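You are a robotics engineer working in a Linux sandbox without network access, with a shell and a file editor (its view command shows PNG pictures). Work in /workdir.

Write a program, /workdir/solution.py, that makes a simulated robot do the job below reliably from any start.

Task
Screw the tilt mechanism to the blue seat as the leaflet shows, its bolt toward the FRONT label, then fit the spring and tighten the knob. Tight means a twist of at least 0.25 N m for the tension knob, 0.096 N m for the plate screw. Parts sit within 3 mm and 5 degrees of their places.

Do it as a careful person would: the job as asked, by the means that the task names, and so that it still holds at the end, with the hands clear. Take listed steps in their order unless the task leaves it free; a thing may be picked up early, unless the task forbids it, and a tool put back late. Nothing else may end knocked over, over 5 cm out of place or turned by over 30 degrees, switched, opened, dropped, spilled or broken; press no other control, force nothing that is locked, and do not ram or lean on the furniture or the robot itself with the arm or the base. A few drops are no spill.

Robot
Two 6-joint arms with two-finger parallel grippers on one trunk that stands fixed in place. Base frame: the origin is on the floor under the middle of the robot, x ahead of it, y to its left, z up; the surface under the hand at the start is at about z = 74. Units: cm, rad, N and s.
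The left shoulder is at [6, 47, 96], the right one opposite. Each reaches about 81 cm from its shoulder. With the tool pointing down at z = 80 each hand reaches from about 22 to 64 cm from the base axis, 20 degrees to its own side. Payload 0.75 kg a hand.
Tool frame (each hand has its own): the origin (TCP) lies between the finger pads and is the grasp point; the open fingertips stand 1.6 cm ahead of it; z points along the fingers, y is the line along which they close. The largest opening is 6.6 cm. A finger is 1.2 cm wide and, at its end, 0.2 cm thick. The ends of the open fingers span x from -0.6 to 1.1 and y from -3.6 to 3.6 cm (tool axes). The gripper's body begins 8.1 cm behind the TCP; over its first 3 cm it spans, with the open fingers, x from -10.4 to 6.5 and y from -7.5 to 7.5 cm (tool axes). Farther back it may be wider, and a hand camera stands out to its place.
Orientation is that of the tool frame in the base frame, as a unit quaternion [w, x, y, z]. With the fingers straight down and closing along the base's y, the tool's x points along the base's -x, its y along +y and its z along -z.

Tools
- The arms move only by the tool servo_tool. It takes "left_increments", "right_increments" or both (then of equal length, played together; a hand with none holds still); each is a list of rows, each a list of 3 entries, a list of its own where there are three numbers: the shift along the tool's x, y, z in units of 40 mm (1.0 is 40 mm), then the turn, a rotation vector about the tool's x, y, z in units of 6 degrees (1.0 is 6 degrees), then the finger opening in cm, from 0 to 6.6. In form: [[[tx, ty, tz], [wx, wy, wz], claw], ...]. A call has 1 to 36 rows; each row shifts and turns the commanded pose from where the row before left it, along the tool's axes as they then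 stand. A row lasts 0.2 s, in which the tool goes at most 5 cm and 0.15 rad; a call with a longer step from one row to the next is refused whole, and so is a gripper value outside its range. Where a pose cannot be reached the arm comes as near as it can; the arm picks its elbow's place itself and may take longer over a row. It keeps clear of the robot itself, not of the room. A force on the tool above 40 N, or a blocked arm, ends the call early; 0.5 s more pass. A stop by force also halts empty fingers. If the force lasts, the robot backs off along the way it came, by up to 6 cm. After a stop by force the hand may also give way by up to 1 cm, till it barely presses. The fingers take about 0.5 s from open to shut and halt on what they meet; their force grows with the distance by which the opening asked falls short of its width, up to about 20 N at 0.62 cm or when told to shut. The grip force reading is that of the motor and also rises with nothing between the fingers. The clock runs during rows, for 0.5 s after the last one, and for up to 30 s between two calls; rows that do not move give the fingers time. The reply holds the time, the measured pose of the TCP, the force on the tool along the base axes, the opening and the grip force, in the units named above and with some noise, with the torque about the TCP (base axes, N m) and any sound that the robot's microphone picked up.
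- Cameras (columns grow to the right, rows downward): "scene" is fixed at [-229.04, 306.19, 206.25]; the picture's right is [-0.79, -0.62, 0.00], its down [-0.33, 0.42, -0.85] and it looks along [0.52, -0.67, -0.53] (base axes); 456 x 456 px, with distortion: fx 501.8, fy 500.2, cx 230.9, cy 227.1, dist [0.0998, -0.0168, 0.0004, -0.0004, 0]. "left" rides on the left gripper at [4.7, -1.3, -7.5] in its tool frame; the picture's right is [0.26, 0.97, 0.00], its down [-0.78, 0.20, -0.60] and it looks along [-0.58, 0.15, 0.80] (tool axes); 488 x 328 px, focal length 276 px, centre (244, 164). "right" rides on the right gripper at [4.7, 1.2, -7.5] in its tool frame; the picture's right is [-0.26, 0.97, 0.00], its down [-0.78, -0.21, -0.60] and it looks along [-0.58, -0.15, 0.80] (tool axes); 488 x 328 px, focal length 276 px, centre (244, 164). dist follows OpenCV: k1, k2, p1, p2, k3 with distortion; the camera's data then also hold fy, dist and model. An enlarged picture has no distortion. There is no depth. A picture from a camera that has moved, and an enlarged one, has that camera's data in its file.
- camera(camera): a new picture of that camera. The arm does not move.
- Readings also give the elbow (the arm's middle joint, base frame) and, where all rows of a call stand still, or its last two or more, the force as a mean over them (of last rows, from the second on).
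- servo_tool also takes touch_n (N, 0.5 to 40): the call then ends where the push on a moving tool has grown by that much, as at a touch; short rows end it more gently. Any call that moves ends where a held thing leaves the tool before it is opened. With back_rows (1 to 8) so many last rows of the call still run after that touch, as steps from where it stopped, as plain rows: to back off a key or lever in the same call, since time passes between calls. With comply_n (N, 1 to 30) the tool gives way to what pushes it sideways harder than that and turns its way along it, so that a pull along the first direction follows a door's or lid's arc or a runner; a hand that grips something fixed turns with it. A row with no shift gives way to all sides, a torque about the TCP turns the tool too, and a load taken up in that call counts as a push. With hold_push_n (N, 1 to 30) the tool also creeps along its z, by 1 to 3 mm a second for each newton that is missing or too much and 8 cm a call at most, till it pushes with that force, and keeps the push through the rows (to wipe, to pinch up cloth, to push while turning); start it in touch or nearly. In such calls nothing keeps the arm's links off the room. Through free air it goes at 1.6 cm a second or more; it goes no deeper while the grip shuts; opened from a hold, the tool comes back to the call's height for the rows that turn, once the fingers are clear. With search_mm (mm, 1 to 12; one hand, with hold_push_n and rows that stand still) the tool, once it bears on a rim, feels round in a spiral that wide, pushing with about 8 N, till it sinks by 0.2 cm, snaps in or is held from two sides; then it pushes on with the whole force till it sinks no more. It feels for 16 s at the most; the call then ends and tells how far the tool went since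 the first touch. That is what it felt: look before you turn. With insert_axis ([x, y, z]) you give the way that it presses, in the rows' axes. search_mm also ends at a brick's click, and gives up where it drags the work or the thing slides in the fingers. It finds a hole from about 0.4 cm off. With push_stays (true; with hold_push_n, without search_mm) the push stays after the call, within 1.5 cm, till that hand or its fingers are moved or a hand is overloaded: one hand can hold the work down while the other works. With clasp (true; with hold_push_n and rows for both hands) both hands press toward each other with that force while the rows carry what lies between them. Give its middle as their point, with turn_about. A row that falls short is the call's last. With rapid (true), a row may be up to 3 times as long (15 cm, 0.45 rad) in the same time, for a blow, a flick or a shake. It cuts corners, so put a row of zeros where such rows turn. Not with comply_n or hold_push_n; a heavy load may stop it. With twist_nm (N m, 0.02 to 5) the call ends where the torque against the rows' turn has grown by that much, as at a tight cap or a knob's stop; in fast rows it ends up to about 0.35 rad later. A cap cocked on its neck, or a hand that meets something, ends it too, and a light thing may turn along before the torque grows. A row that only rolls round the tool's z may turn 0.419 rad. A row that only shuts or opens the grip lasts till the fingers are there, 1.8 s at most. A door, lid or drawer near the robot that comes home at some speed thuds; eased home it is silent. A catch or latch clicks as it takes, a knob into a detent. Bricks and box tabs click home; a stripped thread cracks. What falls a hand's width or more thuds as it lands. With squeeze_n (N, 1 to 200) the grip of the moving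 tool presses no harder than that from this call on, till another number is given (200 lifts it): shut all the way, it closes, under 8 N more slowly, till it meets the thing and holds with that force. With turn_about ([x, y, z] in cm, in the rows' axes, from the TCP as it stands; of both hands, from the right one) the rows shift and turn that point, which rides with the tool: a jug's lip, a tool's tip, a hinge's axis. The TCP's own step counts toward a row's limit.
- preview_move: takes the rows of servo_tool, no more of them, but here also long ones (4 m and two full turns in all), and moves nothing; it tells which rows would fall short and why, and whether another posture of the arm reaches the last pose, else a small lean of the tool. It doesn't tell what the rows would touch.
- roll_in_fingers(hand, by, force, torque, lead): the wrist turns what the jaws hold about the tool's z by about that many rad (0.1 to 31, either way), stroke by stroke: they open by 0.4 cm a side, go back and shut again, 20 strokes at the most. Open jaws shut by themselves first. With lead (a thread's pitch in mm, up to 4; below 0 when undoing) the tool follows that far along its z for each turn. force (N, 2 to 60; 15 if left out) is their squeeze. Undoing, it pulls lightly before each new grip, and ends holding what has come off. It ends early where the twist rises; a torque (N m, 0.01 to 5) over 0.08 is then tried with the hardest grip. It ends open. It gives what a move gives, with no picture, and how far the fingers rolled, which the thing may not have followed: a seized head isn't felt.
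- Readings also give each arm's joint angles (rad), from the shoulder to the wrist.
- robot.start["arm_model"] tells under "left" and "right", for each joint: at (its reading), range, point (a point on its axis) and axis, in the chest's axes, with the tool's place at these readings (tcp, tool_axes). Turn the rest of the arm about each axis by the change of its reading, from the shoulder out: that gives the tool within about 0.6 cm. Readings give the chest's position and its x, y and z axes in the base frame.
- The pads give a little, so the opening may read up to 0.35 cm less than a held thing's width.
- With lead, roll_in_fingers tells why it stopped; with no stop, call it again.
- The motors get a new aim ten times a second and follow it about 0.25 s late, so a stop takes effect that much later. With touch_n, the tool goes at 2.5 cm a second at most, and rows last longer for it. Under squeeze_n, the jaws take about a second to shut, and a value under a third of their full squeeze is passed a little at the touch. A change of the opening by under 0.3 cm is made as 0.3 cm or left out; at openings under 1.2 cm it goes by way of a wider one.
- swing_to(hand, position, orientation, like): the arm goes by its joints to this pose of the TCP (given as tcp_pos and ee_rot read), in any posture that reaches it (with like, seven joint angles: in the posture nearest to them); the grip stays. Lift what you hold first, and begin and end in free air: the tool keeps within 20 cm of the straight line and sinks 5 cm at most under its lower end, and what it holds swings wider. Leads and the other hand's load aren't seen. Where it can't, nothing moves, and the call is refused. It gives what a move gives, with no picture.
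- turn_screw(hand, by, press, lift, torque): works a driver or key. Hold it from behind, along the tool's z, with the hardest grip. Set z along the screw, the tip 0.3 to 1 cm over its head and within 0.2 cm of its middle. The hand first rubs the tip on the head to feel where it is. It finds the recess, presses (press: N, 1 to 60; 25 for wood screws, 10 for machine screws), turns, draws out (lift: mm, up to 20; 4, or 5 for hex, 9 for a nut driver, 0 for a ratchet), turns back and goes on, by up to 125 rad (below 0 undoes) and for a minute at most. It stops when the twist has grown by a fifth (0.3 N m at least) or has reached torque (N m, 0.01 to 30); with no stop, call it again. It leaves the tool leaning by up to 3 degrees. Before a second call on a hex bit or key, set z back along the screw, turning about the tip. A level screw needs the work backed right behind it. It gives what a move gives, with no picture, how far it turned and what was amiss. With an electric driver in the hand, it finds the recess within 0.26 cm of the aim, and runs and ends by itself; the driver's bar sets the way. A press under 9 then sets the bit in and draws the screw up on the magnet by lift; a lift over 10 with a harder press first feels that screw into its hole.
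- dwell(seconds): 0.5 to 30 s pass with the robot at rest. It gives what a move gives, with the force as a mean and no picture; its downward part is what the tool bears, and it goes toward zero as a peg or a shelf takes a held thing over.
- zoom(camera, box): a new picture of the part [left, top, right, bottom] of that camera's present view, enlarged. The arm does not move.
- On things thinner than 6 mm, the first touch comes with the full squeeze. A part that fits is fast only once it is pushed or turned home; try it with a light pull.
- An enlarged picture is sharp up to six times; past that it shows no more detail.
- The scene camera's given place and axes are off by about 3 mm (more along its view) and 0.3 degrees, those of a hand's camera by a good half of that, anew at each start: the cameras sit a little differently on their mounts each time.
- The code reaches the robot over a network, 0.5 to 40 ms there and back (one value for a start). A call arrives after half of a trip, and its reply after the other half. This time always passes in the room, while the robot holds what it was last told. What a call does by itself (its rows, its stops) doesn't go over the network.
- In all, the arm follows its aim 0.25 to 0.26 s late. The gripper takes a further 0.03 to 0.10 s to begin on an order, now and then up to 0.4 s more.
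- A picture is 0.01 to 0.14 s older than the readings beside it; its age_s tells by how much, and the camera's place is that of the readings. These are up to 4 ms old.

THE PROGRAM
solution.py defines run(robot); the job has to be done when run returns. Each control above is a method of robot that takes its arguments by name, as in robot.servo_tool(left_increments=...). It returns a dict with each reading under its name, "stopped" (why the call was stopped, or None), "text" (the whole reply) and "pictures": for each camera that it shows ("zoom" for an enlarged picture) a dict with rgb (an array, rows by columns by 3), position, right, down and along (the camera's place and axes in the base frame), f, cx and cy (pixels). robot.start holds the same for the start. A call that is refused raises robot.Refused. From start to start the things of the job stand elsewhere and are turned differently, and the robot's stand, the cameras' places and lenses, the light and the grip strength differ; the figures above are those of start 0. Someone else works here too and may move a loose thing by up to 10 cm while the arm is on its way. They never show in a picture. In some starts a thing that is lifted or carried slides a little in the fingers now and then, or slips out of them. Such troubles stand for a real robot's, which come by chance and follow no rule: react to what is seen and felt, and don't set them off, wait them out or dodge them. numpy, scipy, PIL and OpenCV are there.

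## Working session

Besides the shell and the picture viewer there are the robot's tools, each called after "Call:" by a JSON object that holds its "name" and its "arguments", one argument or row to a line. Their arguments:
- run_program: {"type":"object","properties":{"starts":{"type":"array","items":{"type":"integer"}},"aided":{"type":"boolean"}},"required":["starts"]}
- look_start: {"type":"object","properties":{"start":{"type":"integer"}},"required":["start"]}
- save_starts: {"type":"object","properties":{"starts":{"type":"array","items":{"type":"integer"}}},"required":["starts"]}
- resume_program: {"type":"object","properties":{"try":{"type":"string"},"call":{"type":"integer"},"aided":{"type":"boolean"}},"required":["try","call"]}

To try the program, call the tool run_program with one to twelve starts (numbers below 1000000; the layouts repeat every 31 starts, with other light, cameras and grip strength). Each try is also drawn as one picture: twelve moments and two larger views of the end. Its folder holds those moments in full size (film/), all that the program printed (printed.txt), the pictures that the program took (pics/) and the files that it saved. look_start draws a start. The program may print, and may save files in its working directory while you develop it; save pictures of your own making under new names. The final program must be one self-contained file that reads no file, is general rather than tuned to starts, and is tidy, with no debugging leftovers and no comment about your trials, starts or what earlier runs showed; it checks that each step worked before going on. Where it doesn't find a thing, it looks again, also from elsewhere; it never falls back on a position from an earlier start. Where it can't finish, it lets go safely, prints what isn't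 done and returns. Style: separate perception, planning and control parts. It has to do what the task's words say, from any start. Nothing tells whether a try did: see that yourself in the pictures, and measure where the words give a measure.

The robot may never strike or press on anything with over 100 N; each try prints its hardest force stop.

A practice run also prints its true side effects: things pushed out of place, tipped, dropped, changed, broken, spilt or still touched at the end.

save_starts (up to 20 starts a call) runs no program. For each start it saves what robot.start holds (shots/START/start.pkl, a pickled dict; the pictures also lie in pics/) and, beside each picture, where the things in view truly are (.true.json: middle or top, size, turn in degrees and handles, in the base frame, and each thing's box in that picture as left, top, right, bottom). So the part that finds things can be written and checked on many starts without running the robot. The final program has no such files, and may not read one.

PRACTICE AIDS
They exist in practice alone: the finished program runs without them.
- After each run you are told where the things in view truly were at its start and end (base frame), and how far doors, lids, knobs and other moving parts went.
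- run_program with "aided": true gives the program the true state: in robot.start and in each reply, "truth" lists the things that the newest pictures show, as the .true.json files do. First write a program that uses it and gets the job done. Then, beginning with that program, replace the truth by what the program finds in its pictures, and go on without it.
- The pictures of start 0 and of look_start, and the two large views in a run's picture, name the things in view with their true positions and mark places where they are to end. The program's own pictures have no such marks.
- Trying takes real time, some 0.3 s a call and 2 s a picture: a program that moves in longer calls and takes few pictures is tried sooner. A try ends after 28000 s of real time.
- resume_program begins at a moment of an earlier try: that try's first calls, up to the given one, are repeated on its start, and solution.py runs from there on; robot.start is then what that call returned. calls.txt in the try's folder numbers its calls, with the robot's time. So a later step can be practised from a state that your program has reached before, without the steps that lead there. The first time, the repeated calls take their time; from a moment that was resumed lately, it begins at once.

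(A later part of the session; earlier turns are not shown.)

```bash
cd /workdir && cat src/62_mechanism.py src/63_screws.py
```

```text
class MechanismStep:
    """Carries the mechanism onto the seat and lines its holes up with the inserts."""

    GOOD, FAIR = 0.13, 0.18
    LIFTING_REACH = 35.0
    FINGERTIP = np.array([0.0, 0.0, 1.3])

    def __init__(self, bench):
        self.bench = bench
        self.hand = bench.left

    @property
    def place(self):
        return self.bench.places[Mechanism]

    def lifting_place(self):
        """Where the mechanism is near enough to the shoulder to be lifted high."""
        out = (self.place.p - self.hand.arm.shoulder) * [1, 1, 0]
        return self.place.shifted(-unit(out) * max(0.0, norm(out) - self.LIFTING_REACH))

    def plan_carry(self):
        """A grip, the postures over the mechanism and over the seat, and the place nearest its own that they reach."""
        seat, hand, options = self.bench.seat, self.hand, []
        for grip, short in itertools.product(Mechanism.GRIPS, (0, 2, 4, 6, 8, 10)):
            place = seat.shifted(short * unit((hand.arm.shoulder - seat.p) * [1, 1, 0]))
            stands = (hand.planner.stands(pose @ grip, -UP, back, [Mechanism.NAME])
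                      for pose, back in ((self.place, 8.0), (self.lifting_place(), 9.0), (place, 2.5)))
            for take, lift, put in itertools.product(*stands):
                if min(take[1][4] * lift[1][4], lift[2][4] * put[1][4]) > 0 and abs(take[1] - put[1]).max() < 3.5:
                    cost = max(take[0], lift[0], put[0]) + 2 * (1 + grip.R[2, 2]) + 0.1 * short + (short > 0)
                    options.append((cost, grip, take[2], put[2], place))
        if not options:
            raise Failure("no grip carries the mechanism to the seat")
        return min(options, key=lambda option: option[0])[1:]

    def pushers(self, spot, way):
        """The ways to push at a spot with shut fingers, or with the left hand astride the housing; the cheapest first."""
        found = []
        for hand in (self.bench.left, self.bench.right):
            opening, hand.body.opening = hand.body.opening, 0.0
            for turn, lean, roll in itertools.product(range(-120, 121, 30), (0, 14, 28, 40, 50), (0, 90, 180, 270)):
                R = leaning(math.atan2(way[1], way[0]) + deg(turn), deg(lean), deg(roll))
                overhang = max(0.0, R[:, 2] @ way / R[2, 2])
                pose = Pose(spot - (1.2 + overhang) * way - R @ self.FINGERTIP, R)
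                for strain, q, over in hand.planner.stands(pose, -UP, 3.0, ["other arm"], 0.7)[:1]:
                    cost = strain + (lean / 50) ** 2 + 2 * overhang + 0.1 * np.abs(q[3:]).sum()
                    found.append((cost + 0.3 * (hand is not self.hand), hand, pose, over, 0.0))
            hand.body.opening = opening
        for pose in (self.place @ grip for grip in Mechanism.GRIPS):
            if norm(np.cross(spot - pose.p, way)[2]) < 0.1 and abs(way @ pose.R[:, 1]) > 0.99:
                for strain, q, over in self.hand.planner.stands(pose, -UP, 6.0, [Mechanism.NAME, "other arm"])[:1]:
                    found.append((strain + 2 + pose.R[2, 2], self.hand, pose, over, Hand.OPEN))
        return sorted(found, key=lambda pusher: pusher[0])

    def plan_push(self):
        """The first of a few pushes that together bring the mechanism to its place: its pusher, way and length."""
        place, seat = self.place, self.bench.seat
        middle, arm = Mechanism.MIDDLE_OF_WEIGHT, norm(Seat.HOLES[0])
        wanted = np.r_[place.inverse()(seat(middle))[:2] - middle[:2], arm * wrap(seat.yaw - place.yaw)]
        spots, ways = Mechanism.PUSHES[:, 0], Mechanism.PUSHES[:, 1]
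        levers = np.cross(spots - middle, ways)[:, 2]
        effects = np.c_[ways[:, :2], arm * levers / Mechanism.GYRATION ** 2]
        usable = np.ones(len(spots), bool)
        while usable.any():
            amounts = nnls(np.vstack([effects.T, np.full(len(spots), 0.06)]) * usable, np.r_[wanted, 0])[0]
            k = int((amounts * (1 + np.abs(levers) / 4)).argmax())
            way = place.R @ ways[k]
            pushers = self.pushers(place(spots[k]), way)
            print('plan', wanted, amounts.round(2), k, [(p[1].name, round(p[0], 1), p[4]) for p in pushers[:1]])
            if pushers and amounts[k] > 0:
                length = min(amounts[k] * (0.8 if way[0] > 0.5 else 1.0), 3.0)
                self.expected = np.r_[place.R[:2, :2] @ effects[k, :2], 0, 0, 0, effects[k, 2] / arm] * length
                return pushers[0][1:], way, length * (1 + (levers[k] / Mechanism.GYRATION) ** 2)
            usable[k if amounts[k] > 0 else slice(None)] = False
        raise Failure("no hand reaches to push the mechanism into place")

    def straddle(self, pose):
        self.hand.approach(pose.shifted(4.0 * UP), within=0.05, tries=4)
        self.hand.slide(pose, 0.6)

    def take(self, grip):
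        """Grips the mechanism from just above; gives the grip as it came out, or None."""
        hand = self.hand
        self.straddle(self.place @ grip)
        before = hand.pose.p
        if abs(hand.grip(0.0) - Mechanism.WIDTH) > 0.3:
            print('gap', hand.gap)
            self.let_go()
            return None
        print('gap', hand.gap, before - (self.place @ grip).p, hand.pose.p - (self.place @ grip).p)
        hand.hold(Mechanism.SPHERES, self.place, Mechanism.WEIGHT)
        return self.place.inverse() @ hand.pose

    def let_go(self):
        self.hand.release(Hand.OPEN)
        self.hand.slide(self.hand.pose.shifted(4 * UP))

    def carry(self):
        """Brings the mechanism from the table onto the seat."""
        bench, hand = self.bench, self.hand
        for _ in range(5):
            grip, over, target, place = self.plan_carry()
            hand.travel(over)
            shift = bench.check(Mechanism, [hand.picture()])
            if shift is None:
                bench.find(hand, Mechanism, [self.place.p], 14)
            elif shift < 1.0 and (grip := self.take(grip)):
                break
        else:
            raise Failure("the mechanism could not be gripped")
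        del bench.obstacles[Mechanism.NAME]
        hand.body.weight = Mechanism.WEIGHT / 3
        hand.slide(self.lifting_place() @ grip)
        hand.body.weight = Mechanism.WEIGHT
        hand.slide((self.lifting_place() @ grip).shifted(9 * UP))
        hand.travel(target)
        hand.slide((place @ grip).shifted(-0.2 * UP), 0.4)
        hand.body.weight = 0.0
        hand.relax()
        lies = hand.pose @ grip.inverse()
        print('lies', lies.p - place.p, lies.yaw - place.yaw)
        bench.note(Mechanism, Pose([*lies.p[:2], Seat.TOP], rot_z(lies.yaw)))
        self.let_go()

    def push(self):
        (hand, pose, over, opening), way, length = self.plan_push()
        bench = self.bench
        bench.make_room(hand, over)
        hand.grip(opening)
        hand.travel(over)
        if opening:
            self.straddle(pose)
            moved = hand.shove(pose.R.T @ way * -opening / 2, way, length, 0.45)
        else:
            hand.approach(pose.shifted(0.6 * UP), self.FINGERTIP, within=0.1, tries=2)
            hand.step(pose)
            moved = hand.shove(self.FINGERTIP, way, length, 0.8)
        print('pushed', hand.name, pose.R[:, 2], way, '%.2f of %.2f' % (moved, length), self.expected * moved / length)
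        bench.note(Mechanism, self.place.nudged(self.expected * moved / length))
        hand.slide(hand.pose.shifted(4.5 * UP))
        hand.grip(Hand.OPEN)
        if hand is not self.hand:
            bench.park(hand)

    def sight(self, half):
        """For the holes that show: their places in the model, where they lie, and where the inserts below them lie."""
        found = []
        for hole in Seat.HOLES:
            spot = self.place(hole)
            seen = self.bench.inspect(self.hand, spot, lambda view: find_hole_and_nut(view, spot, half))
            if seen is not None:
                found.append((hole, *seen))
        return np.array(found).reshape(-1, 3, 3).transpose(1, 0, 2)

    def measure(self):
        """Finds the mechanism on the seat by its holes; gives how far the worst one lies from its insert."""
        bench = self.bench
        for half in (1.0, 0.7, 0.7, 1.0):
            model, holes, nuts = self.sight(half)
            pose = fit_some(model, holes, 0.2)
            if pose is None:
                bench.find(self.hand, Mechanism, [self.place.p], 10)
                continue
            bench.note(Mechanism, pose)
            seat = fit_some(model, nuts, 0.2)
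            if seat is not None and apart(seat, bench.seat) > 0.35:
                bench.set_seat(seat)
            pose = fit_some(model, bench.seat(model) + holes - nuts, 0.05)
            print('measure', self.place.p - bench.seat.p, pose and (pose.p - bench.seat.p, round(pose.yaw - bench.seat.yaw, 4)))
            if pose is not None:
                bench.note(Mechanism, pose)
            if pose is not None or apart(self.place, bench.seat) > 0.45:
                return apart(self.place, bench.seat)
        raise Failure("the mechanism's holes and the inserts are not seen")

    def recover(self):
        """Lets go, and finds the mechanism where it has come to lie."""
        hand = self.hand
        below = hand.pose.p * [1, 1, 0]
        self.let_go()
        self.bench.obstacles[Mechanism.NAME] = [Box(below + [-16, -16, TABLE], below + [16, 16, hand.pose.p[2] - 2])]
        self.bench.find(hand, Mechanism, [below + TABLE * UP, below + Seat.TOP * UP], 10)

    def run(self):
        bench = self.bench
        bench.park(bench.right)
        bench.find(self.hand, Mechanism, [np.array([bench.seat.p[0], 40.0, TABLE])], 16)
        del bench.obstacles["unseen on the left"]
        for attempt in range(24):
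            try:
                if self.place.p[2] < Seat.TOP - 1:
                    self.carry()
                else:
                    miss = self.measure()
                    print('MISS', miss)
                    if miss < (self.GOOD if attempt < 14 else self.FAIR):
                        return
                    self.push()
            except (Dropped, Bumped) as trouble:
                print(trouble)
                self.recover()
        raise Failure("the mechanism's holes could not be lined up")


class ScrewStep:
    """Stands a screw in each hole. Those beyond the right hand's reach pass through a hole that both hands reach."""

    OPENING = 2.4

    def __init__(self, bench):
        self.bench = bench
        self.stock = [0, 1, 2, 3]
        self.heads = bench.heads

    def pinches(self, hand, head):
        return hand.planner.grips(lambda R: Screw.pinch(head, R), self.OPENING, 3.5)

    def take(self, hand, head, goal, over):
        """Pinches a head and draws the screw up; gives its tip in the tool's frame, or None."""
        hand.grip(self.OPENING)
        hand.travel(over)
        point = goal.inverse()(head)
        hand.approach(goal.shifted(0.8 * UP), point)
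        hand.advance(goal)
        print('at', hand.pose(point) - head)
        gap = hand.grip(0.0)
        print('gap', gap, hand.pose(point) - head)
        held = abs(gap - Screw.WIDTH) < 0.12
        tip = hand.pose.inverse()(head + Screw.TIP) * [1, 0, 1]
        if held:
            hand.hold(Screw.SPHERES, Pose(head))
        else:
            hand.grip(self.OPENING)
        hand.rise(0.4, 0.9, 1.5, 3.5)
        return tip if held else None

    def put(self, hand, tip, pose, over, k):
        """Lowers the held screw into a hole, trying round about if it stops short, and lets go."""
        bench = self.bench
        nut, hole = bench.seat(Seat.HOLES[k]), bench.places[Mechanism](Seat.HOLES[k])
        hand.travel(over)
        for radius, angle in [(0.0, 0)] + [(r, a + 200 * r) for r in (0.17, 0.33) for a in range(0, 360, 60)]:
            spot = nut + 0.3 * (hole - nut) + rot_z(deg(angle))[:, 0] * radius
            goal = Pose(spot - pose.R @ tip, pose.R)
            hand.approach(goal.shifted((Mechanism.PLATE + 0.3) * UP), tip, within=0.05, tries=4)
            first = hand.pose(tip) - spot
            sunk = all(hand.advance(goal.shifted(-depth * UP), tip) < 0.25 for depth in (0.2, 0.62))
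            print('   sink', k, sunk, 'hole-nut', (hole - nut)[:2], first, hand.pose(tip) - spot)
            if sunk:
                hand.release(self.OPENING)
                return hand.rise(0.4, 0.9, 1.5, 3.5)
            hand.rise(0.4, 0.9)
        raise Failure("a screw does not go into its hole")

    def head_at(self, k):
        return np.r_[self.bench.seat(Seat.HOLES[k])[:2], Screw.STANDING]

    def standing(self, hand, k):
        """Where the head of the screw in a hole shows; None if there is none."""
        head = self.head_at(k)
        return self.bench.inspect(hand, head, lambda view: find_head(view, head, 0.4, False), views=3)

    def next_in_block(self):
        """The head of a screw that is still in the block."""
        bench = self.bench
        for _ in range(3):
            for k in self.stock:
                spot = bench.places[ScrewBlock](ScrewBlock.HEADS[k])
                head = bench.inspect(bench.right, spot, lambda view: find_head(view, spot, 0.8, True), [ScrewBlock.NAME])
                if head is not None:
                    return k, head
            bench.find(bench.right, ScrewBlock, [bench.places[ScrewBlock].p], 12)
        raise Failure("no screw is found in the block")

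    def bring(self, hand, head, k):
        """Takes a screw to a hole; tells if it came away."""
        plan = Planner.pair(self.pinches(hand, head), self.pinches(hand, self.head_at(k)))
        if plan is None:
            raise Failure("a screw is out of reach")
        print('bring', hand.name, k, plan[0][0].R[:, 2], plan[1][0].R[:, 2])
        tip = self.take(hand, head, *plan[0])
        if tip is not None:
            self.put(hand, tip, *plan[1], k)
            self.heads[k] = self.standing(hand, k)
            print('stands', k, self.heads[k])
        return tip is not None

    def run(self):
        bench = self.bench
        left, right = bench.left, bench.right
        costs = {hand: [min((cost for cost, _, _ in self.pinches(hand, self.head_at(k)).values()), default=99)
                        for k in range(4)] for hand in (left, right)}
        station = int(np.add(costs[left], costs[right]).argmin())
        remote = [k for k in range(4) if k != station and costs[right][k] > costs[left][k] + 1.5]
        order = remote + [k for k in range(4) if k not in remote and k != station] + [station]
        print(np.round(costs[left], 1), np.round(costs[right], 1), station, order)
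        for _ in range(14):
            k = next((k for k in order if self.heads[k] is None), None)
            if k is None:
                return
            if k in remote and self.heads[station] is not None:
                bench.park(right)
                if self.bring(left, self.heads[station], k):
                    self.heads[station] = None
                bench.park(left)
            else:
                slot, head = self.next_in_block()
                if self.bring(right, head, station if k in remote else k):
                    self.stock.remove(slot)
        raise Failure("not all screws could be set in")
```

```bash
cd /workdir && cat src/64_driver.py src/65_bolt.py
```

```text
class DriverStep:
    """Drives the screws home with the electric driver, and puts that back."""

    LOW, APART, REACH = 14.3, 4.2, 72.0

    def __init__(self, bench):
        self.bench = bench
        self.hand = None
        self.grip = self.home = None
        self.driven = [False] * 4

    def find(self):
        """Finds the driver in either hole of the tool block."""
        bench = self.bench
        for _ in range(3):
            block = bench.places[ToolBlock]
            ends = [block, block @ Pose(R=rot_z(math.pi))]
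            tops = np.array([end(ToolBlock.HOLE + Driver.LENGTH * UP) for end in ends])
            views = [bench.right.picture() for _ in bench.watch(bench.right, tops, (14, 24), (0, deg(50)), 2, 3, [Driver.NAME])]
            for end in ends if views else ():
                pose = locate(views, Driver, end(ToolBlock.HOLE), 2.0)
                print('driver', pose and (pose.p - end(ToolBlock.HOLE), wrap(pose.yaw - end.yaw, math.pi / 2)))
                if pose is not None:
                    bench.note(ToolBlock, end)
                    return bench.note(Driver, Pose(pose.p, rot_z(end.yaw + wrap(pose.yaw - end.yaw, math.pi / 2))))
            bench.find(bench.right, ToolBlock, [block.p], 12)
        raise Failure("the electric screwdriver was not found")

    def plan_take(self):
        """The grip, the driver's pose that it turns it to, and the posture before it."""
        hand, place, options = self.bench.right, self.bench.places[Driver], []
        for face, twist in itertools.product(range(4), (0, 7, -7, 14, -14)):
            grip, turned = Driver.grip(self.LOW, face), place @ Pose(R=rot_z(deg(twist)))
            goal = turned @ grip
            for strain, q, before in hand.planner.stands(goal, goal.R[:, 2], 6.0, [Driver.NAME]):
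                lift = hand.planner.line(q, goal.shifted(8.5 * UP))
                if lift is not None:
                    options.append((max(strain, hand.planner.strain(lift[-1])) + abs(twist) / 14, grip, turned, before))
        if not options:
            raise Failure("no grip reaches the electric screwdriver")
        return min(options, key=lambda option: option[0])[1:]

    def grasp(self, hand, place, grip, before):
        """Grips the driver where it stands or is held out; tells if the fingers have it."""
        goal = place @ grip
        way = goal.R[:, 2]
        hand.grip(Hand.OPEN)
        hand.travel(before)
        hand.slide(goal.shifted(-1.2 * way))
        hand.approach(goal, way=way, within=0.08, tries=3)
        held = abs(hand.grip(0.0) - Driver.WIDTH) < 0.2
        print('gap', hand.gap, hand.q, hand.pose.p - goal.p)
        if not held:
            self.withdraw(hand)
        return held

    @staticmethod
    def withdraw(hand):
        hand.release(Hand.OPEN)
        hand.slide(hand.pose.shifted(-6 * hand.pose.R[:, 2]))

    def note_hold(self, hand, pose):
        self.hand, self.grip = hand, pose.inverse() @ hand.pose
        hand.hold(Driver.SPHERES, pose, Driver.WEIGHT, pivots=True)

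    @property
    def pose(self):
        return self.hand.pose @ self.grip.inverse()

    def look(self):
        """Sees how the driver now sits in the hand; gives the enlarged picture of its bit."""
        hand = self.hand
        pose = find_held_driver(hand.picture(), self.pose)
        if pose is None:
            raise Dropped("the electric screwdriver is not seen in the hand")
        view = hand.picture(pose.p, 4.5)
        pose = find_bit(view, pose)
        print('look', (self.pose.inverse() @ pose).p, np.degrees(log_rot((self.pose.inverse() @ pose).R)))
        self.note_hold(hand, pose)
        return view

    def take(self):
        bench, hand = self.bench, self.bench.right
        for _ in range(4):
            self.find()
            grip, place, before = self.plan_take()
            if self.grasp(hand, place, grip, before):
                self.home = bench.places[ToolBlock].inverse() @ bench.places[Driver]
                del bench.obstacles[Driver.NAME]
                self.note_hold(hand, place)
                for height in np.linspace(0.5, 9.0, 8):
                    hand.move(hand.posture((place @ self.grip).shifted(height * UP), swivel=True))
                print('lifted', self.pose.p - place.p, self.pose.R[:, 2], hand.q, hand.body.overloaded(hand.q))
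                return
        raise Failure("the electric screwdriver could not be gripped")

    def stand(self, hand, grip, point, yaws=None):
        """The best way to hold the driver upright on a point: (strain, the driver's pose, the posture over it), or None."""
        if yaws is None:
            heading = hand.arm.bearing(point) - math.atan2(grip.R[1, 2], grip.R[0, 2])
            yaws = [heading + side * deg(turn) for turn in (8, 16, 26, 40, 60, 85) for side in (-1, 1)]
        options = []
        for place in (Pose(point, rot_z(yaw)) for yaw in yaws):
            for strain, q, over in hand.planner.stands(place @ grip, -UP, 3.0, ["other arm"]):
                options.append((strain + hand.planner.distance(over, hand.q) / 150, strain, place, over))
        return min(options, key=lambda option: option[0])[1:] if options else None

    def hover(self, place, height):
        """Brings the tip true to a height over a place."""
        hand, goal = self.hand, (place @ self.grip).shifted(height * UP)
        if hand.pose.p[2] > goal.p[2] + 1:
            hand.step(goal.shifted(0.3 * UP))
        return hand.approach(goal, hand.pivot, tries=5)

    def press(self, place):
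        """Sets the bit on a head and follows the screw down till the clutch clicks; tells if it did."""
        hand, link = self.hand, self.bench.link
        clicks, heights = link.clicks, []
        hand.advance((place @ self.grip).shifted(-0.15 * UP))
        while link.clicks == clicks and (len(heights) < 7 or heights[-5] - heights[-1] > 0.06) and len(heights) < 40:
            heights.append(self.pose.p[2] - place.p[2])
            hand.advance((place @ self.grip).shifted((heights[-1] - 0.05) * UP), hand.pivot, min(2 * len(heights), 7))
            F = hand.rest()
            print('    press', self.pose.p - place.p, F, link.clicks - clicks)
        sunk = place.p[2] - self.pose.p[2]
        self.draw_out()
        return link.clicks > clicks and sunk > 0.4

    def draw_out(self):
        """Lifts the bit from the head, after turning back within its play so that it does not bind."""
        hand, seated = self.hand, self.pose
        for twist in (3, 6, 0, 9):
            hand.relax()
            hand.move(hand.posture(seated @ Pose(R=rot_z(deg(twist))) @ self.grip))
            hand.rise(0.3, 0.7)
            print('    out', twist, self.pose.p - seated.p, self.pose.yaw - seated.yaw)
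            if self.pose.p[2] > seated.p[2] + 0.4:
                return hand.rise(1.0, 3.2)
        raise Failure("the bit sticks in a screw")

    def drive(self, k):
        bench, hand = self.bench, self.hand
        plan = self.stand(hand, self.grip, bench.heads[k])
        print('drive', hand.name, k, plan and (plan[0], plan[2], hand.body.overloaded(plan[2])))
        if plan is None:
            raise Failure("a screw is out of the driver's reach")
        bench.make_room(hand, plan[2])
        hand.travel(plan[2])
        for radius, angle in [(0.0, 0), (0.0, 0)] + [(0.13, a) for a in range(0, 360, 72)]:
            head = find_head(self.look(), bench.heads[k], 0.4, False)
            place = Pose((bench.heads[k] if head is None else head) + radius * rot_z(deg(angle))[:, 0], rot_z(self.pose.yaw))
            print('hover', self.hover(place, 0.35), self.pose.p - place.p)
            if self.press(place):
                return
        raise Failure("a screw could not be driven home")

    def plan_handover(self, taker, grip):
        """Where to hold the driver out: the giver's posture, and the taker's posture before its grip."""
        giver, seat, options = self.hand, self.bench.seat.p, []
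        heading = giver.arm.side * math.pi / 2 - math.atan2(self.grip.R[1, 2], self.grip.R[0, 2])
        for back, turn in itertools.product((11, 15, 19), (0, -15, 15)):
            place = Pose([seat[0] - back, 0.0, Seat.TOP + 7], rot_z(heading + deg(turn)))
            give, take = place @ self.grip, place @ grip
            for gives, takes in itertools.product(*(hand.planner.stands(pose, pose.R[:, 2], 7.0, ["other arm"], 2.0)
                                                    for hand, pose in ((giver, give), (taker, take)))):
                cost = gives[0] + takes[0] + giver.planner.distance(gives[1], giver.q) / 150 + abs(place.p[0] - 33) / 20
                options.append((cost, gives[1], takes[2]))
        if not options:
            raise Failure("no place is found to hand the driver over")
        return min(options, key=lambda option: option[0])[1:]

    def hand_over(self):
        bench, giver = self.bench, self.hand
        taker = bench.other(giver)
        face = round(math.atan2(self.grip.R[1, 2], self.grip.R[0, 2]) / (math.pi / 2)) + 2
        for _ in range(3):
            self.look()
            grip = Driver.grip(self.grip.p[2] + (self.APART if taker is bench.left else -self.APART), face)
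            out, before = self.plan_handover(taker, grip)
            bench.park(taker)
            giver.travel(out)
            self.look()
            place = self.pose
            print('handover', place.p, place.R[:, 2], out, before, grip.p)
            if self.grasp(taker, place, grip, before):
                self.note_hold(taker, place)
                taker.relax()
                self.withdraw(giver)
                return bench.park(giver)
        raise Failure("the driver could not be handed over")

    def put_back(self):
        bench, hand = self.bench, self.hand
        for attempt in range(5):
            home = bench.places[ToolBlock] @ self.home
            mouth = np.r_[home.p[:2], TABLE + 7.0]
            plan = self.stand(hand, self.grip, mouth + 1.0 * UP, home.yaw + np.radians([0, 7, -7, 14, -14]))
            if plan is None:
                raise Failure("the driver's hole is out of reach")
            hand.travel(plan[2])
            self.look()
            mouth = find_mouth(hand.picture(mouth, 5.0), mouth, 1.5)
            if mouth is None:
                bench.find(bench.left, ToolBlock, [home.p * [1, 1, 0] + TABLE * UP], 12)
                continue
            place = Pose(mouth, rot_z(self.pose.yaw))
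            self.hover(place, 0.5)
            if hand.advance((place @ self.grip).shifted(-0.9 * UP), hand.pivot) < 0.4:
                hand.slide((place @ self.grip).shifted((home.p[2] - mouth[2]) * UP), 0.8)
                print('back', self.pose.p - home.p, self.pose.yaw - home.yaw)
                self.withdraw(hand)
                self.hand = None
                return bench.note(Driver, Pose([*mouth[:2], home.p[2]], place.R))
            hand.rise(0.5, 1.5, 3.0)
        raise Failure("the electric screwdriver could not be put back")

    def run(self):
        bench = self.bench
        left, right = bench.left, bench.right
        self.take()
        for hand in (right, left):
            for k in self.share(hand):
                if self.hand is not hand:
                    self.hand_over()
                self.drive(k)
                self.driven[k] = True
        if self.hand is not right:
            self.hand_over()
        self.put_back()

    def share(self, hand):
        """The screws that a hand is to drive: all if the right one reaches them, else those nearer to its shoulder."""
        bench = self.bench
        far = {arm: [norm((head - arm.arm.shoulder)[:2]) for head in bench.heads] for arm in (bench.left, bench.right)}
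        by_right = [max(far[bench.right]) < self.REACH or a < b for a, b in zip(far[bench.right], far[bench.left])]
        return sorted((k for k in range(4) if by_right[k] == (hand is bench.right) and not self.driven[k]), key=far[hand].__getitem__)


class BoltStep:
    """Puts the spring and the knob on the bolt, and tightens the knob."""

    TWIST, TURNS = 0.45, 8

    def __init__(self, bench):
        self.bench = bench
        self.hand = bench.right
        self.bolt = None

    def find_bolt(self):
        spot = self.bench.places[Mechanism](Mechanism.BOLT)
        self.bolt = self.bench.inspect(self.hand, spot, lambda view: find_bolt(view, spot, 0.6), views=4)
        if self.bolt is None:
            raise Failure("the bolt is not seen")

    def on_bolt(self, z):
        return np.r_[self.bolt[:2], z]

    def plan(self, kind):
        planner, foot, seated = self.hand.planner, self.bench.places[kind].p, self.on_bolt(kind.SEATED)
        takes = planner.grips(lambda R: Pose(foot + kind.GRIP * UP, R), kind.OPENING, 7.5, [kind.NAME], head_on=True)
        puts = planner.grips(lambda R: Pose(seated + kind.GRIP * UP, R), kind.OPENING, self.bolt[2] + 2 - seated[2], [Spring.NAME])
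        plan = Planner.pair(takes, puts)
        if plan is None:
            raise Failure(f"no grip carries the {kind.NAME} to the bolt")
        return plan

    def take(self, kind):
        """Picks a thing up. Gives its foot in the tool's frame, and the tool's pose and the posture for putting it."""
        bench, hand = self.bench, self.hand
        for attempt in range(6):
            shift = bench.look_again(hand, kind)
            place, ((goal, before), put) = bench.places[kind], self.plan(kind)
            hand.grip(kind.OPENING)
            hand.travel(before)
            print('take', kind.NAME, goal.R[:, 2], put[0].R[:, 2], shift)
            if stands_at(hand.picture(), kind, place) or (attempt and shift < 0.5):
                hand.approach(goal.shifted(-5.2 * goal.R[:, 2]), way=goal.R[:, 2], within=0.08, tries=3)
                hand.slide(goal, 0.8)
                print('at', hand.pose.p - goal.p)
                if kind.WIDTHS[0] < hand.grip(0.0) < kind.WIDTHS[1]:
                    print('gap', hand.gap, hand.pose.p - goal.p)
                    foot = hand.pose.inverse()(place.p) * [1, 0, 1]
                    hand.hold(kind.SPHERES, place)
                    del bench.obstacles[kind.NAME]
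                    hand.slide(hand.pose.shifted(4 * UP))
                    return foot, *put
                self.let_go(kind)
        raise Failure(f"the {kind.NAME} could not be gripped")

    def let_go(self, kind):
        self.hand.relax()
        self.hand.release(kind.OPENING)
        self.hand.slide(self.hand.pose.shifted(6.5 * UP))

    def put(self, kind, foot, pose, over):
        """Lowers the held thing over the bolt till it rests, trying round about if it stops short."""
        hand = self.hand
        hand.travel(over)
        for radius, angle in [(0.0, 0)] + [(r, a + 50 * r) for r in (0.6, 1.1) for a in range(0, 360, 60)]:
            def at(z):
                return Pose(self.on_bolt(z) + radius * rot_z(deg(angle))[:, 0] - pose.R @ foot, pose.R)

            hand.approach(at(self.bolt[2] + 1.2), foot, within=0.05, tries=4)
            for z in np.arange(self.bolt[2] + 0.3, kind.SEATED - 1.0, -0.6):
                hand.step(at(z))
                short = hand.pose(foot)[2] - z
                print('   lower', hand.pose(foot) - self.on_bolt(kind.SEATED), short)
                if short > 0.8:
                    break
            if hand.pose(foot)[2] < kind.SEATED + 1.3:
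                self.let_go(kind)
                return self.bench.note(kind, Pose(self.on_bolt(kind.SEATED)))
            hand.slide(at(self.bolt[2] + 1.5), 0.6)
        raise Failure(f"the {kind.NAME} does not go over the bolt")

    def plan_strokes(self):
        """The hand that turns the knob, and its postures for a stroke: whole sixths of a turn where they fit."""
        point = self.on_bolt(Knob.SEATED + Knob.GRIP - Knob.TRAVEL / 2)
        hand, stroke = max(((hand, hand.planner.stroke(point, [Spring.NAME, Knob.NAME, "other arm"]))
                            for hand in (self.bench.right, self.bench.left)), key=lambda plan: (len(plan[1]) - 1) // 12)
        if len(stroke) < 6:
            raise Failure("no hand can turn the knob")
        spare = (len(stroke) - 1) % 12 if len(stroke) > 12 else 0
        return hand, stroke[spare // 2:][:len(stroke) - spare]

    def wind(self):
        """Turns the knob, stroke by stroke, until two strokes in a row end by the twist. Tells if they did."""
        hand, stroke = self.plan_strokes()
        print('stroke', hand.name, len(stroke), stroke[0], stroke[-1], hand.arm.tool(stroke[0]).R[:, 2])
        begin = hand.arm.tool(stroke[0])
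        forth = [hand.arm.solve(hand.arm.tool(q).shifted(-0.15 * UP * k / len(stroke)), q, 0.0) for k, q in enumerate(stroke)]
        self.bench.park(self.bench.other(hand))
        hand.grip(Hand.OPEN)
        hand.travel(hand.planner.line(stroke[0], begin.shifted(5 * UP))[-1])
        hand.approach(begin.shifted(4.5 * UP), tries=3)
        hand.slide(begin, 0.8)
        steps = stops = 0
        while stops < 2 and steps * 5 < 360 * self.TURNS:
            if not Knob.WIDTHS[0] < hand.grip(0.0) < Knob.WIDTHS[1]:
                break
            try:
                hand.follow(forth, deg(2.6), twist_nm=self.TWIST)
                stops = 0
            except Tight:
                stops += 1
            reached = int(hand.planner.distance(np.array(stroke), hand.q).argmin())
            steps += max(reached, 3)
            print('turned', steps * 5, stops, hand.link.reading[hand.name + '_torque'], hand.link.reading[hand.name + '_force'], hand.gap)
            hand.relax()
            hand.grip(Hand.OPEN)
            if stops < 2 and reached:
                hand.follow(stroke[reached::-1])
        hand.slide(hand.pose.shifted(5 * UP))
        return stops == 2

    def height(self, kind, z):
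        """The level at which the foot of a thing on the bolt is seen, near an expected one; None if it is not there."""
        bench, hand, pose = self.bench, self.hand, Pose(self.on_bolt(z))
        top = pose.p + kind.HEIGHT * UP + grid([-2, 2], [-2, 2], 0.3)
        views = [hand.picture(pose.p + kind.HEIGHT * UP, 9.0) for _ in bench.watch(
            hand, top, (17, 28), (deg(10), deg(40)), 3, 3, [kind.NAME, Mechanism.NAME])]
        if len(views) < 2:
            return None
        pose, share = fit_outlines(views, kind.EDGES, pose, 0.6, "xyz", 0.3)
        print('height', kind.NAME, pose.p - self.on_bolt(kind.SEATED), share)
        return pose.p[2] if share > kind.SHARE and norm((pose.p - self.bolt)[:2]) < 1.2 else None

    def tighten(self):
        for _ in range(3):
            stopped = self.wind()
            z = self.height(Knob, Knob.SEATED - Knob.TRAVEL)
            if stopped and z is not None and z < Knob.SEATED - 0.4:
                return
        raise Failure("the knob is not tight")

    def run(self):
        self.find_bolt()
        for kind in (Spring, Knob):
            self.put(kind, *self.take(kind))
            self.height(kind, kind.SEATED)
```

```bash
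cd /workdir && cat dev/rec2.py dev/e42.py dev/e43.py dev/ed.py dev/off.py mk.sh ck.sh par.sh sh.sh t35.py
```

```text
import pickle,time
np.set_printoptions(precision=3, suppress=True, linewidth=170)
class Rec:
    def __init__(s, robot):
        s.base = 0; s._r = robot; s.start = robot.start; s.Refused = robot.Refused; s.log = [('start', {}, robot.start)]; s.t0=time.time()
    def __getattr__(s, name):
        def f(**kw):
            try: o = getattr(s._r, name)(**kw)
            except s.Refused as e:
                print('REFUSED',name,str(e)[:150]); raise
            s.log.append((name, kw, o)); return o
        return f
    def save(s): pickle.dump(s.log, open('log.pkl', 'wb')); print('real %.0f s, %d calls'%(time.time()-s.t0,len(s.log)))
CAL={4:{'left': [0.01401, -0.00215, -0.00964, -0.04375, -0.00688, -0.02042, -0.00768, -0.11561, -0.05139, 0.00386, 0.00635, 0.0669, 0.04458, 0.06517, -0.00172, 0.00097, 1e-05], 'right': [0.00781, 0.00171, -0.00201, -0.02454, -0.01719, -0.00305, -0.00291, 0.1145, -0.04471, -0.00158, -0.00147, 0.16434, 0.15966, 0.01816, -0.00291, -0.00055, -0.00013]},
8:{'left': [-0.00342, 0.00643, 0.00664, -0.00038, -0.01755, 0.06659, -0.00189, 0.03259, 0.06862, -0.0007, -0.0085, -0.04134, -0.15075, 0.11043, -0.00192, 0.0006, -7e-05], 'right': [-0.00108, 0.00014, 0.00035, 0.01371, -0.02479, 0.0022, -0.00523, -0.03483, -0.03796, 0.00101, -0.00035, 0.22588, 0.05596, -0.46636, 0.00058, 0.00087, 1e-05]}}
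def truth(o,name): return [t for t in o.get('truth',[]) if name in t['name']]
def notes(o): return [l[:150] for l in o['text'].split('\n') if not any(l.startswith(k) for k in ('t:','left_','right_','chest','head pan','left joints','right joints','stops so far','stopped in'))]
def tr(o,*names):
    for t in o.get('truth',[]):
        if any(n in t['name'] for n in names): print('     ',t['name'][:22],t['centre'],'yaw',t.get('yaw'),'tilt',t.get('tilt'),t.get('now',''))
def sayt(rb,H,tip=(0,0,0),tag=''):
    o=H.link.reading; P=H.pose
    print('#%d'%(len(rb.log)-1),'t%.1f'%o['t'],tag,H.name[0],P(tip).round(2),'F',o.get(H.name+'_mean force',o[H.name+'_force']),'T',o[H.name+'_torque'],'gap',H.gap,o['stopped'] or '',notes(o) or '')
import io,base64,zlib
def ckpt(rb,J,name):
    J.link.call('dwell',seconds=0.5)
    class P(pickle.Pickler):
        def persistent_id(s,o):
            if o is rb: return 'robot'
            if o is J.link.reading: return 'reading'
            if isinstance(o,type) and globals().get(o.__name__) is o and o.__module__==Pose.__module__: return o.__name__
            if isinstance(o,View): return 'None'
    for h in (J.left,J.right): h._joints=None,None
    b=io.BytesIO(); P(b).dump(J); n=len(rb.log)-1+rb.base
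    pickle.dump((n,b.getvalue()),open(name+'.ck','wb')); print('checkpoint',name,'call',n,'t',J.link.reading['t'],'cpu %.0f'%time.process_time())
def restore(rb,blob=None):
    n,b=pickle.loads(blob or zlib.decompress(base64.b64decode(CKPT if not isinstance(CKPT,dict) else CKPT[min(CKPT,key=lambda t:abs(t-rb.start["t"]))])))
    class U(pickle.Unpickler):
        def persistent_load(s,k): return rb if k=='robot' else rb.start if k=='reading' else None if k=='None' else globals()[k]
    rb.base=n; J=U(io.BytesIO(b)).load()
    for h in (J.left,J.right): h.body.__dict__.setdefault('weight',0.0)
    J.set_seat(J.seat); J.__dict__.setdefault('heads',[None]*4)
    return J
import traceback
def guarded(robot,body):
    rb=Rec(robot); import builtins; f=open('o.txt','w')
    globals()['print']=lambda *a: builtins.print('#%d'%(len(rb.log)-1+rb.base),*a,file=f,flush=True)
    try: body(rb,restore(rb) if 'CKPT' in globals() else Bench(rb))
    except Exception as e:
        print(traceback.format_exc()); builtins.print(repr(e)[:300])
    finally: rb.save(); f.close()
_restore=restore
def restore(rb,blob=None):
    J=_restore(rb,blob); J.obstacles['wall']=[Box([-50,-300,0],[300,-61,300])]
    for h in (J.left,J.right): h.__dict__.setdefault('lag',np.zeros(6)); h.__dict__.setdefault('origin',h.command); h.__dict__.setdefault('pivot',None); J.link.__dict__.setdefault('clicks',0)
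    return J
def stages(rb,J): return (('cal',lambda:print(J.calibrate().round(2),J.seat.p)),('mech',lambda:MechanismStep(J).run()),('right',J.survey_tools),('screws',lambda:ScrewStep(J).run()),('driver',lambda:DriverStep(J).run()),('bolt',lambda:J.__dict__.setdefault('B',BoltStep(J)).run()),('tight',lambda:J.B.tighten()))
def upto(rb,J):
    done=J.__dict__.setdefault('done',[])
    for name,f in stages(rb,J):
        if name not in done:
            f(); done.append(name); ckpt(rb,J,name)
def body(rb,J):
    upto(rb,J); J.park(J.left); J.park(J.right)
def run(robot): guarded(robot,body)
def stages(rb,J): return (('cal',lambda:print(J.calibrate().round(2),J.seat.p)),('mech',lambda:MechanismStep(J).run()),('right',J.survey_tools),('screws',lambda:ScrewStep(J).run()),('driver',lambda:DriverStep(J).run()),('bolt',lambda:J.__dict__.setdefault('B',BoltStep(J)).run()),('tight',lambda:J.B.tighten()))
def upto(rb,J):
    done=J.__dict__.setdefault('done',[])
    for name,f in stages(rb,J):
        if name not in done:
            f(); done.append(name); ckpt(rb,J,name)
def body(rb,J):
    upto(rb,J); J.park(J.left); J.park(J.right)
def run(robot): guarded(robot,body)
def seen(J,h,spot,tag):
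    print(tag,'at',spot.round(1))
    pts=spot+grid(np.linspace(-9,9,5),np.linspace(-9,9,5))
    for _ in J.watch(h,pts,(22,30),(0,deg(25)),2,3): v=h.picture(); print('   wide')
def close(J,h,name):
    for t in truth(J.link.reading,name):
        c=np.array(t['centre'],float); print('   ',name,c,t.get('yaw'),t.get('tilt'))
        if t.get('tilt',0)>20 and c[2]>70:
            for _ in J.watch(h,c+grid([-1,1],[-1,1],0.3),(14,24),(0,deg(25)),2,2): h.picture(c,7.0 if 'screw' in name else 10); print('   zoom')
def body(rb,J):
    S=ScrewStep(J); h=J.right; s=J.seat
    spots=[np.r_[s.p[0]-12,-24,80],s([8,-12,5]),s([-2,-6,4.5]),np.r_[s.p[0]-24,-12,79]]
    for spot in spots:
        slot,head=S.next_in_block(); takes=S.pinches(h,head); c,goal,over=min(takes.values(),key=lambda t:t[0])
        S.take(h,head,goal,over); S.stock.remove(slot)
        q=min(S.pinches(h,spot-3.5*UP).values(),key=lambda t:t[0]-(t[1].R[2,2]>-0.95))[2]
        h.travel(q); h.release(2.4); h.rest(2.0)
        seen(J,h,spot*[1,1,0]+UP*(80 if spot[2]>81 else 74),'screw')
    h.rest(); T=[t for t in truth(J.link.reading,'plate screw')]
    for spot in spots:
        for _ in J.watch(h,spot+grid([-5,5],[-5,5]),(26,34),(0,deg(25)),1,1): h.picture()
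        h.rest(); close(J,h,'plate screw')
    B=BoltStep(J); B.find_bolt()
    for kind,spot in ((Spring,s([14,-6,9])),(Knob,s([13,6,10]))):
        B.take(kind); q=min(h.planner.grips(lambda R:Pose(spot,R),kind.OPENING,1).values(),key=lambda t:t[0]-2*(-0.95<t[1].R[2,2]<-0.8))[2]
        h.travel(q); h.release(6.6); h.rest(3.0)
        for v in J.survey(h,spot*[1,1,0]+UP*77,14): pass
        seen(J,h,spot*[1,1,0]+UP*77,kind.NAME); h.rest(); close(J,h,kind.NAME)
def sub(f,a,b,n=1):
    import glob
    f=glob.glob('/workdir/src/%s*.py'%f)[0] if len(f)==2 else f
    s=open(f).read(); assert a in s,(f,a); open(f,'w').write(s.replace(a,b,n))
def cut(f,a,b,new=''):
    import glob
    f=glob.glob('/workdir/src/%s*.py'%f)[0] if len(f)==2 else f
    s=open(f).read(); i=s.index(a); j=s.index(b,i+1) if b else len(s); open(f,'w').write(s[:i]+new+s[j:])
import glob,sys
for f_ in sorted(glob.glob('/workdir/src/[1-6]*.py')): exec(compile(open(f_).read(),f_,'exec'))
exec(open('/workdir/dev/rec2.py').read())
def load(run,cal=None):
    L=pickle.load(open(run+'/log.pkl','rb')); st=L[0][2]
    A={h:Arm(h,st) for h in ('left','right')}
    if cal:
        for h in A: A[h].calibrate(cal[h])
    last=st; out={}; prev=st
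    for i,(n,kw,o) in enumerate(L):
        if 'left_tcp_pos' in o and n not in ('camera','zoom'): prev=last; last=o
        if n in('camera','zoom') and kw['camera']!='scene':
            h=kw['camera']; pic=list(o['pictures'].values())[0]
            v=View(A[h],A[h].joints_of(last),last[h+'_finger_gap'],pic); v.reply=o; v.last=last; v.prev=prev; v.i=i; v.pic=pic; out[i]=v
    return out,L,A
def tri(obs):
    A=np.zeros((3,3)); b=np.zeros(3)
    for v,uv in obs:
        d=unit(v.rays(uv)); M=np.eye(3)-np.outer(d,d); A+=M; b+=M@v.pose.p
    P=np.linalg.solve(A,b); return P,[round(norm(v.project(P)-uv),1) for v,uv in obs]
def ortho(v,F,z,xr,yr,s=30):
    xs=np.arange(xr[0],xr[1],1/s); ys=np.arange(yr[1],yr[0],-1/s); X,Y=np.meshgrid(xs,ys)
    return v.sample(F(np.dstack([X,Y,np.full_like(X,z)])))[...,::-1].clip(0,255).astype('u1')
def tile(ims,cols,out='m1.png'):
    h=max(i.shape[0] for i in ims); w=max(i.shape[1] for i in ims)
    ims=[np.pad(i if i.ndim==3 else np.dstack([i]*3),((0,h-i.shape[0]+2),(0,w-i.shape[1]+2),(0,0))).clip(0,255).astype('u1') for i in ims]
    while len(ims)%cols: ims.append(np.zeros_like(ims[0]))
    cv2.imwrite(out,np.vstack([np.hstack(ims[i:i+cols]) for i in range(0,len(ims),cols)]))
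def bgr(v): return np.ascontiguousarray(v.rgb[...,::-1]).astype('u1')
def gam(im,g=0.6): return (255*(np.clip(im,0,255)/255.)**g).astype('u1')
def loadcal(run):
    c=pickle.load(open(run+'/cal.pkl','rb')); V,L,A=load(run,c); return V,L,A,Pose(*c['seat']),c['n']

class _RB:
    def __init__(s,st): s.start=st; s.base=0; s.Refused=Exception
def loadck(run,name='cal',src=None):
    L=pickle.load(open(run+'/log.pkl','rb')); J=restore(_RB(L[-1][2] if 'left_tcp_pos' in L[-1][2] else L[0][2]),open((src or run)+'/'+name+'.ck','rb').read())
    A={'left':J.left.arm,'right':J.right.arm}; last=L[0][2]; V={}
    base=0 if 'arm_model' in L[0][2] and L[0][2]['t']==0 else pickle.load(open((src or run)+'/'+name+'.ck','rb'))[0]
    for i,(n,kw,o) in enumerate(L):
        if 'left_tcp_pos' in o and n not in ('camera','zoom'): last=o
        if n in('camera','zoom') and kw['camera']!='scene':
            h=kw['camera']; oh='left' if h=='right' else 'right'; pic=list(o['pictures'].values())[0]
            b=Body(A[oh]); b.opening=last[oh+'_finger_gap']; c,r=b.spheres(A[oh].joints_of(last))
            v=View(A[h],A[h].joints_of(last),last[h+'_finger_gap'],pic,(c[0],r)); v.reply=o; v.last=last; v.i=i+base; V[i+base]=v
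    return J,V,{i+base:l for i,l in enumerate(L)}
def draw(v,outlines,pose,s=2):
    im=cv2.resize(gam(bgr(v),0.7),None,fx=s,fy=s,interpolation=cv2.INTER_CUBIC)
    for o in outlines:
        p=o.at(pose,v.pose.p); sh=v.shows(p.points,3,0.25)
        for uv,k in zip(v.project(p.points),sh):
            if abs(uv).max()<2000: cv2.circle(im,tuple((uv*s).astype(int).tolist()),1,(0,255,0) if k else (0,0,255),-1)
    return im
#!/bin/bash
cd /workdir; cat src/[1-6]*.py dev/rec2.py "$@" > solution.py
#!/bin/bash
# ck.sh checkpointfile devfile
cd /workdir; cat src/[1-6]*.py dev/rec2.py $2 > solution.py
python - "$1" >> solution.py <<'P'
import sys,base64,zlib,pickle
b=open(sys.argv[1],'rb').read(); print('CKPT=%r'%base64.b64encode(zlib.compress(b))); print('call',pickle.loads(b)[0],file=sys.stderr)
P
#!/bin/bash
# par.sh name devfile runs... : embeds several checkpoints, chosen by the clock at the resume
cd /workdir; n=$1; f=$2; shift; shift; cat src/[1-6]*.py dev/rec2.py $f > solution.py
python - $n "$@" >> solution.py <<'P'
import sys,base64,zlib,pickle
d={}
for r in sys.argv[2:]:
    b=open(f'{r}/{sys.argv[1]}.ck','rb').read(); n=pickle.loads(b)[0]; L=pickle.load(open(r+'/log.pkl','rb'))
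    first=[l for l in open(r+'/o.txt') if 'checkpoint '+sys.argv[1]+' ' in l][-1].split(); t=float(first[first.index('t')+1])
    d[t]=base64.b64encode(zlib.compress(b)); print(r,'call',n,file=sys.stderr)
print('CKPT=%r'%d)
P
#!/bin/bash
# sh.sh N [pattern to drop] : shows the log of a run
for d in runs/$1*; do echo "== $d"; grep -v '^    \|^  File\|^$' $d/o.txt | grep -v "${2:-@@@}" | sed 's/  */ /g' | cut -c1-${W:-150} | tail -${N:-70}; done
exec(open('dev/off.py').read())
run,ck,src,hn,lo,hi=sys.argv[1:7]; what=sys.argv[7] if len(sys.argv)>7 else None
J,V,L=loadck("runs/"+run,ck,"runs/"+src); h=getattr(J,hn)
for i in range(int(lo),int(hi)+1):
    if i not in L: break
    n,kw,o=L[i]
    if 'left_tcp_pos' not in o or n in('camera','zoom'): print(i,n); continue
    q=h.arm.joints_of(o); P=h.arm.tool(q); c=np.delete(kw['like'],2) if kw.get('hand')==hn else None
    tt=sorted(truth(o,what),key=lambda t:norm(t['centre']-P.p))[:1] if what else []
    print(i,n[:5],o['t'],P.p.round(2),*(('q',q.round(2),None if c is None else ((c-q)*1000).round().astype(int)) if not what else ()),'F',o.get(hn+'_mean force',o[hn+'_force']),o[hn+'_finger_gap'],(o['stopped'] or '')[20:50],[x[:40] for x in notes(o) if 'heard' in x] or '',*[(t['centre'],t.get('tilt'),P.inverse()(t['centre']).round(1)) for t in tt])
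```

```bash
cd /workdir && tail -40 runs/079_start32/o.txt | cut -c1-200; for s in 34 51; do echo == $s; grep -v '^    \|^  File' runs/079_start$s/o.txt | tail -12 | cut -c1-200; done
```

```text
#894     press [-0.099 -0.    -0.757] [2.37 2.04 7.37] 0
#896     press [-0.136 -0.014 -0.899] [3.27 2.7  8.15] 1
#900     out 3 [0.061 0.14  0.971] 0.03712984534952235
#904       body 0.68
#905       bit 0.69 [-0.004 -0.047 -0.001]
#905 look [ 0.006  0.095 -0.008] [ 0.431 -0.056 -0.188]
#906 REFUSED swing_to it found no way there; nothing moved
#909 Traceback (most recent call last):
  File "solution.py", line 2361, in guarded
    try: body(rb,restore(rb) if 'CKPT' in globals() else Bench(rb))
         ~~~~^^^^^^^^^^^^^^^^^^^^^^^^^^^^^^^^^^^^^^^^^^^^^^^^^^^^^^
  File "solution.py", line 2379, in body
    upto(rb,J); J.park(J.left); J.park(J.right)
    ~~~~^^^^^^
  File "solution.py", line 2377, in upto
    f(); done.append(name); ckpt(rb,J,name)
    ~^^
  File "solution.py", line 2372, in <lambda>
    def stages(rb,J): return (('cal',lambda:print(J.calibrate().round(2),J.seat.p)),('mech',lambda:MechanismStep(J).run()),('right',J.survey_tools),('screws',lambda:ScrewStep(J).run()),('driver',lambd
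                                                                                                                                                                                                        
  File "solution.py", line 2157, in run
    self.hand_over()
    ~~~~~~~~~~~~~~^^
  File "solution.py", line 2114, in hand_over
    giver.travel(out)
    ~~~~~~~~~~~~^^^^^
  File "solution.py", line 1338, in travel
    self.move(q)
    ~~~~~~~~~^^^
  File "solution.py", line 1306, in move
    self.aim(q + self.offset(q, np.clip((q - self.q) / 0.003, -1, 1)))
    ~~~~~~~~^^^^^^^^^^^^^^^^^^^^^^^^^^^^^^^^^^^^^^^^^^^^^^^^^^^^^^^^^^
  File "solution.py", line 1267, in aim
    return self._check(reply)
           ~~~~~~~~~~~^^^^^^^
  File "solution.py", line 1251, in _check
    raise kind(f"{self.name} hand: {reply['stopped']}")
<run_path>.Bumped: right hand: stopped (right hand): the arm was blocked; the commanded pose is now the measured one

#909 real 744 s, 910 calls
== 34
#914    sink 0 True hole-nut [ 0.007 -0.037] [-0.002 -0.001  0.648] [-0.054 -0.039 -0.721]
#924       head 0.77 [-0.12  0.    0.  ]
#924 stands 0 [63.488 -5.766 81.1  ]
#927       head 0.98 [-0.34 -0.1   0.  ]
#927 bring right 3 [ 0.219  0.138 -0.966] [ 0.186  0.18  -0.966]
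#937 at [-0.124  0.032 -0.132]
#938 gap 0.96 [-0.071 -0.019 -0.154]
#949    sink 3 False hole-nut [ 0.007 -0.087] [-0.011 -0.005  0.561] [0.028 0.085 0.229]
#953 Traceback (most recent call last):
<run_path>.Dropped: right hand: stopped (right hand): the held thing left the tool; the commanded pose is now the measured one

#953 real 750 s, 954 calls
== 51
#364 gap 0.98 [-0.063  0.017 -0.051]
#376    sink 3 True hole-nut [ 0.091 -0.087] [-0.006  0.009  0.586] [-0.037  0.057 -0.722]
#385       head 0.86 [-0.04  0.02  0.  ]
#385 stands 3 [ 38.341 -10.827  81.1  ]
#388       head 0.97 [-0.18 -0.08  0.  ]
#388 bring right 2 [ 0.403 -0.209 -0.891] [ 0.227  0.393 -0.891]
#398 at [ 0.015 -0.004 -0.01 ]
#399 gap 0.98 [-0.046 -0.073 -0.112]
#405 Traceback (most recent call last):
<run_path>.Dropped: right hand: stopped (right hand): the held thing left the tool; the commanded pose is now the measured one

#405 real 332 s, 406 calls
```

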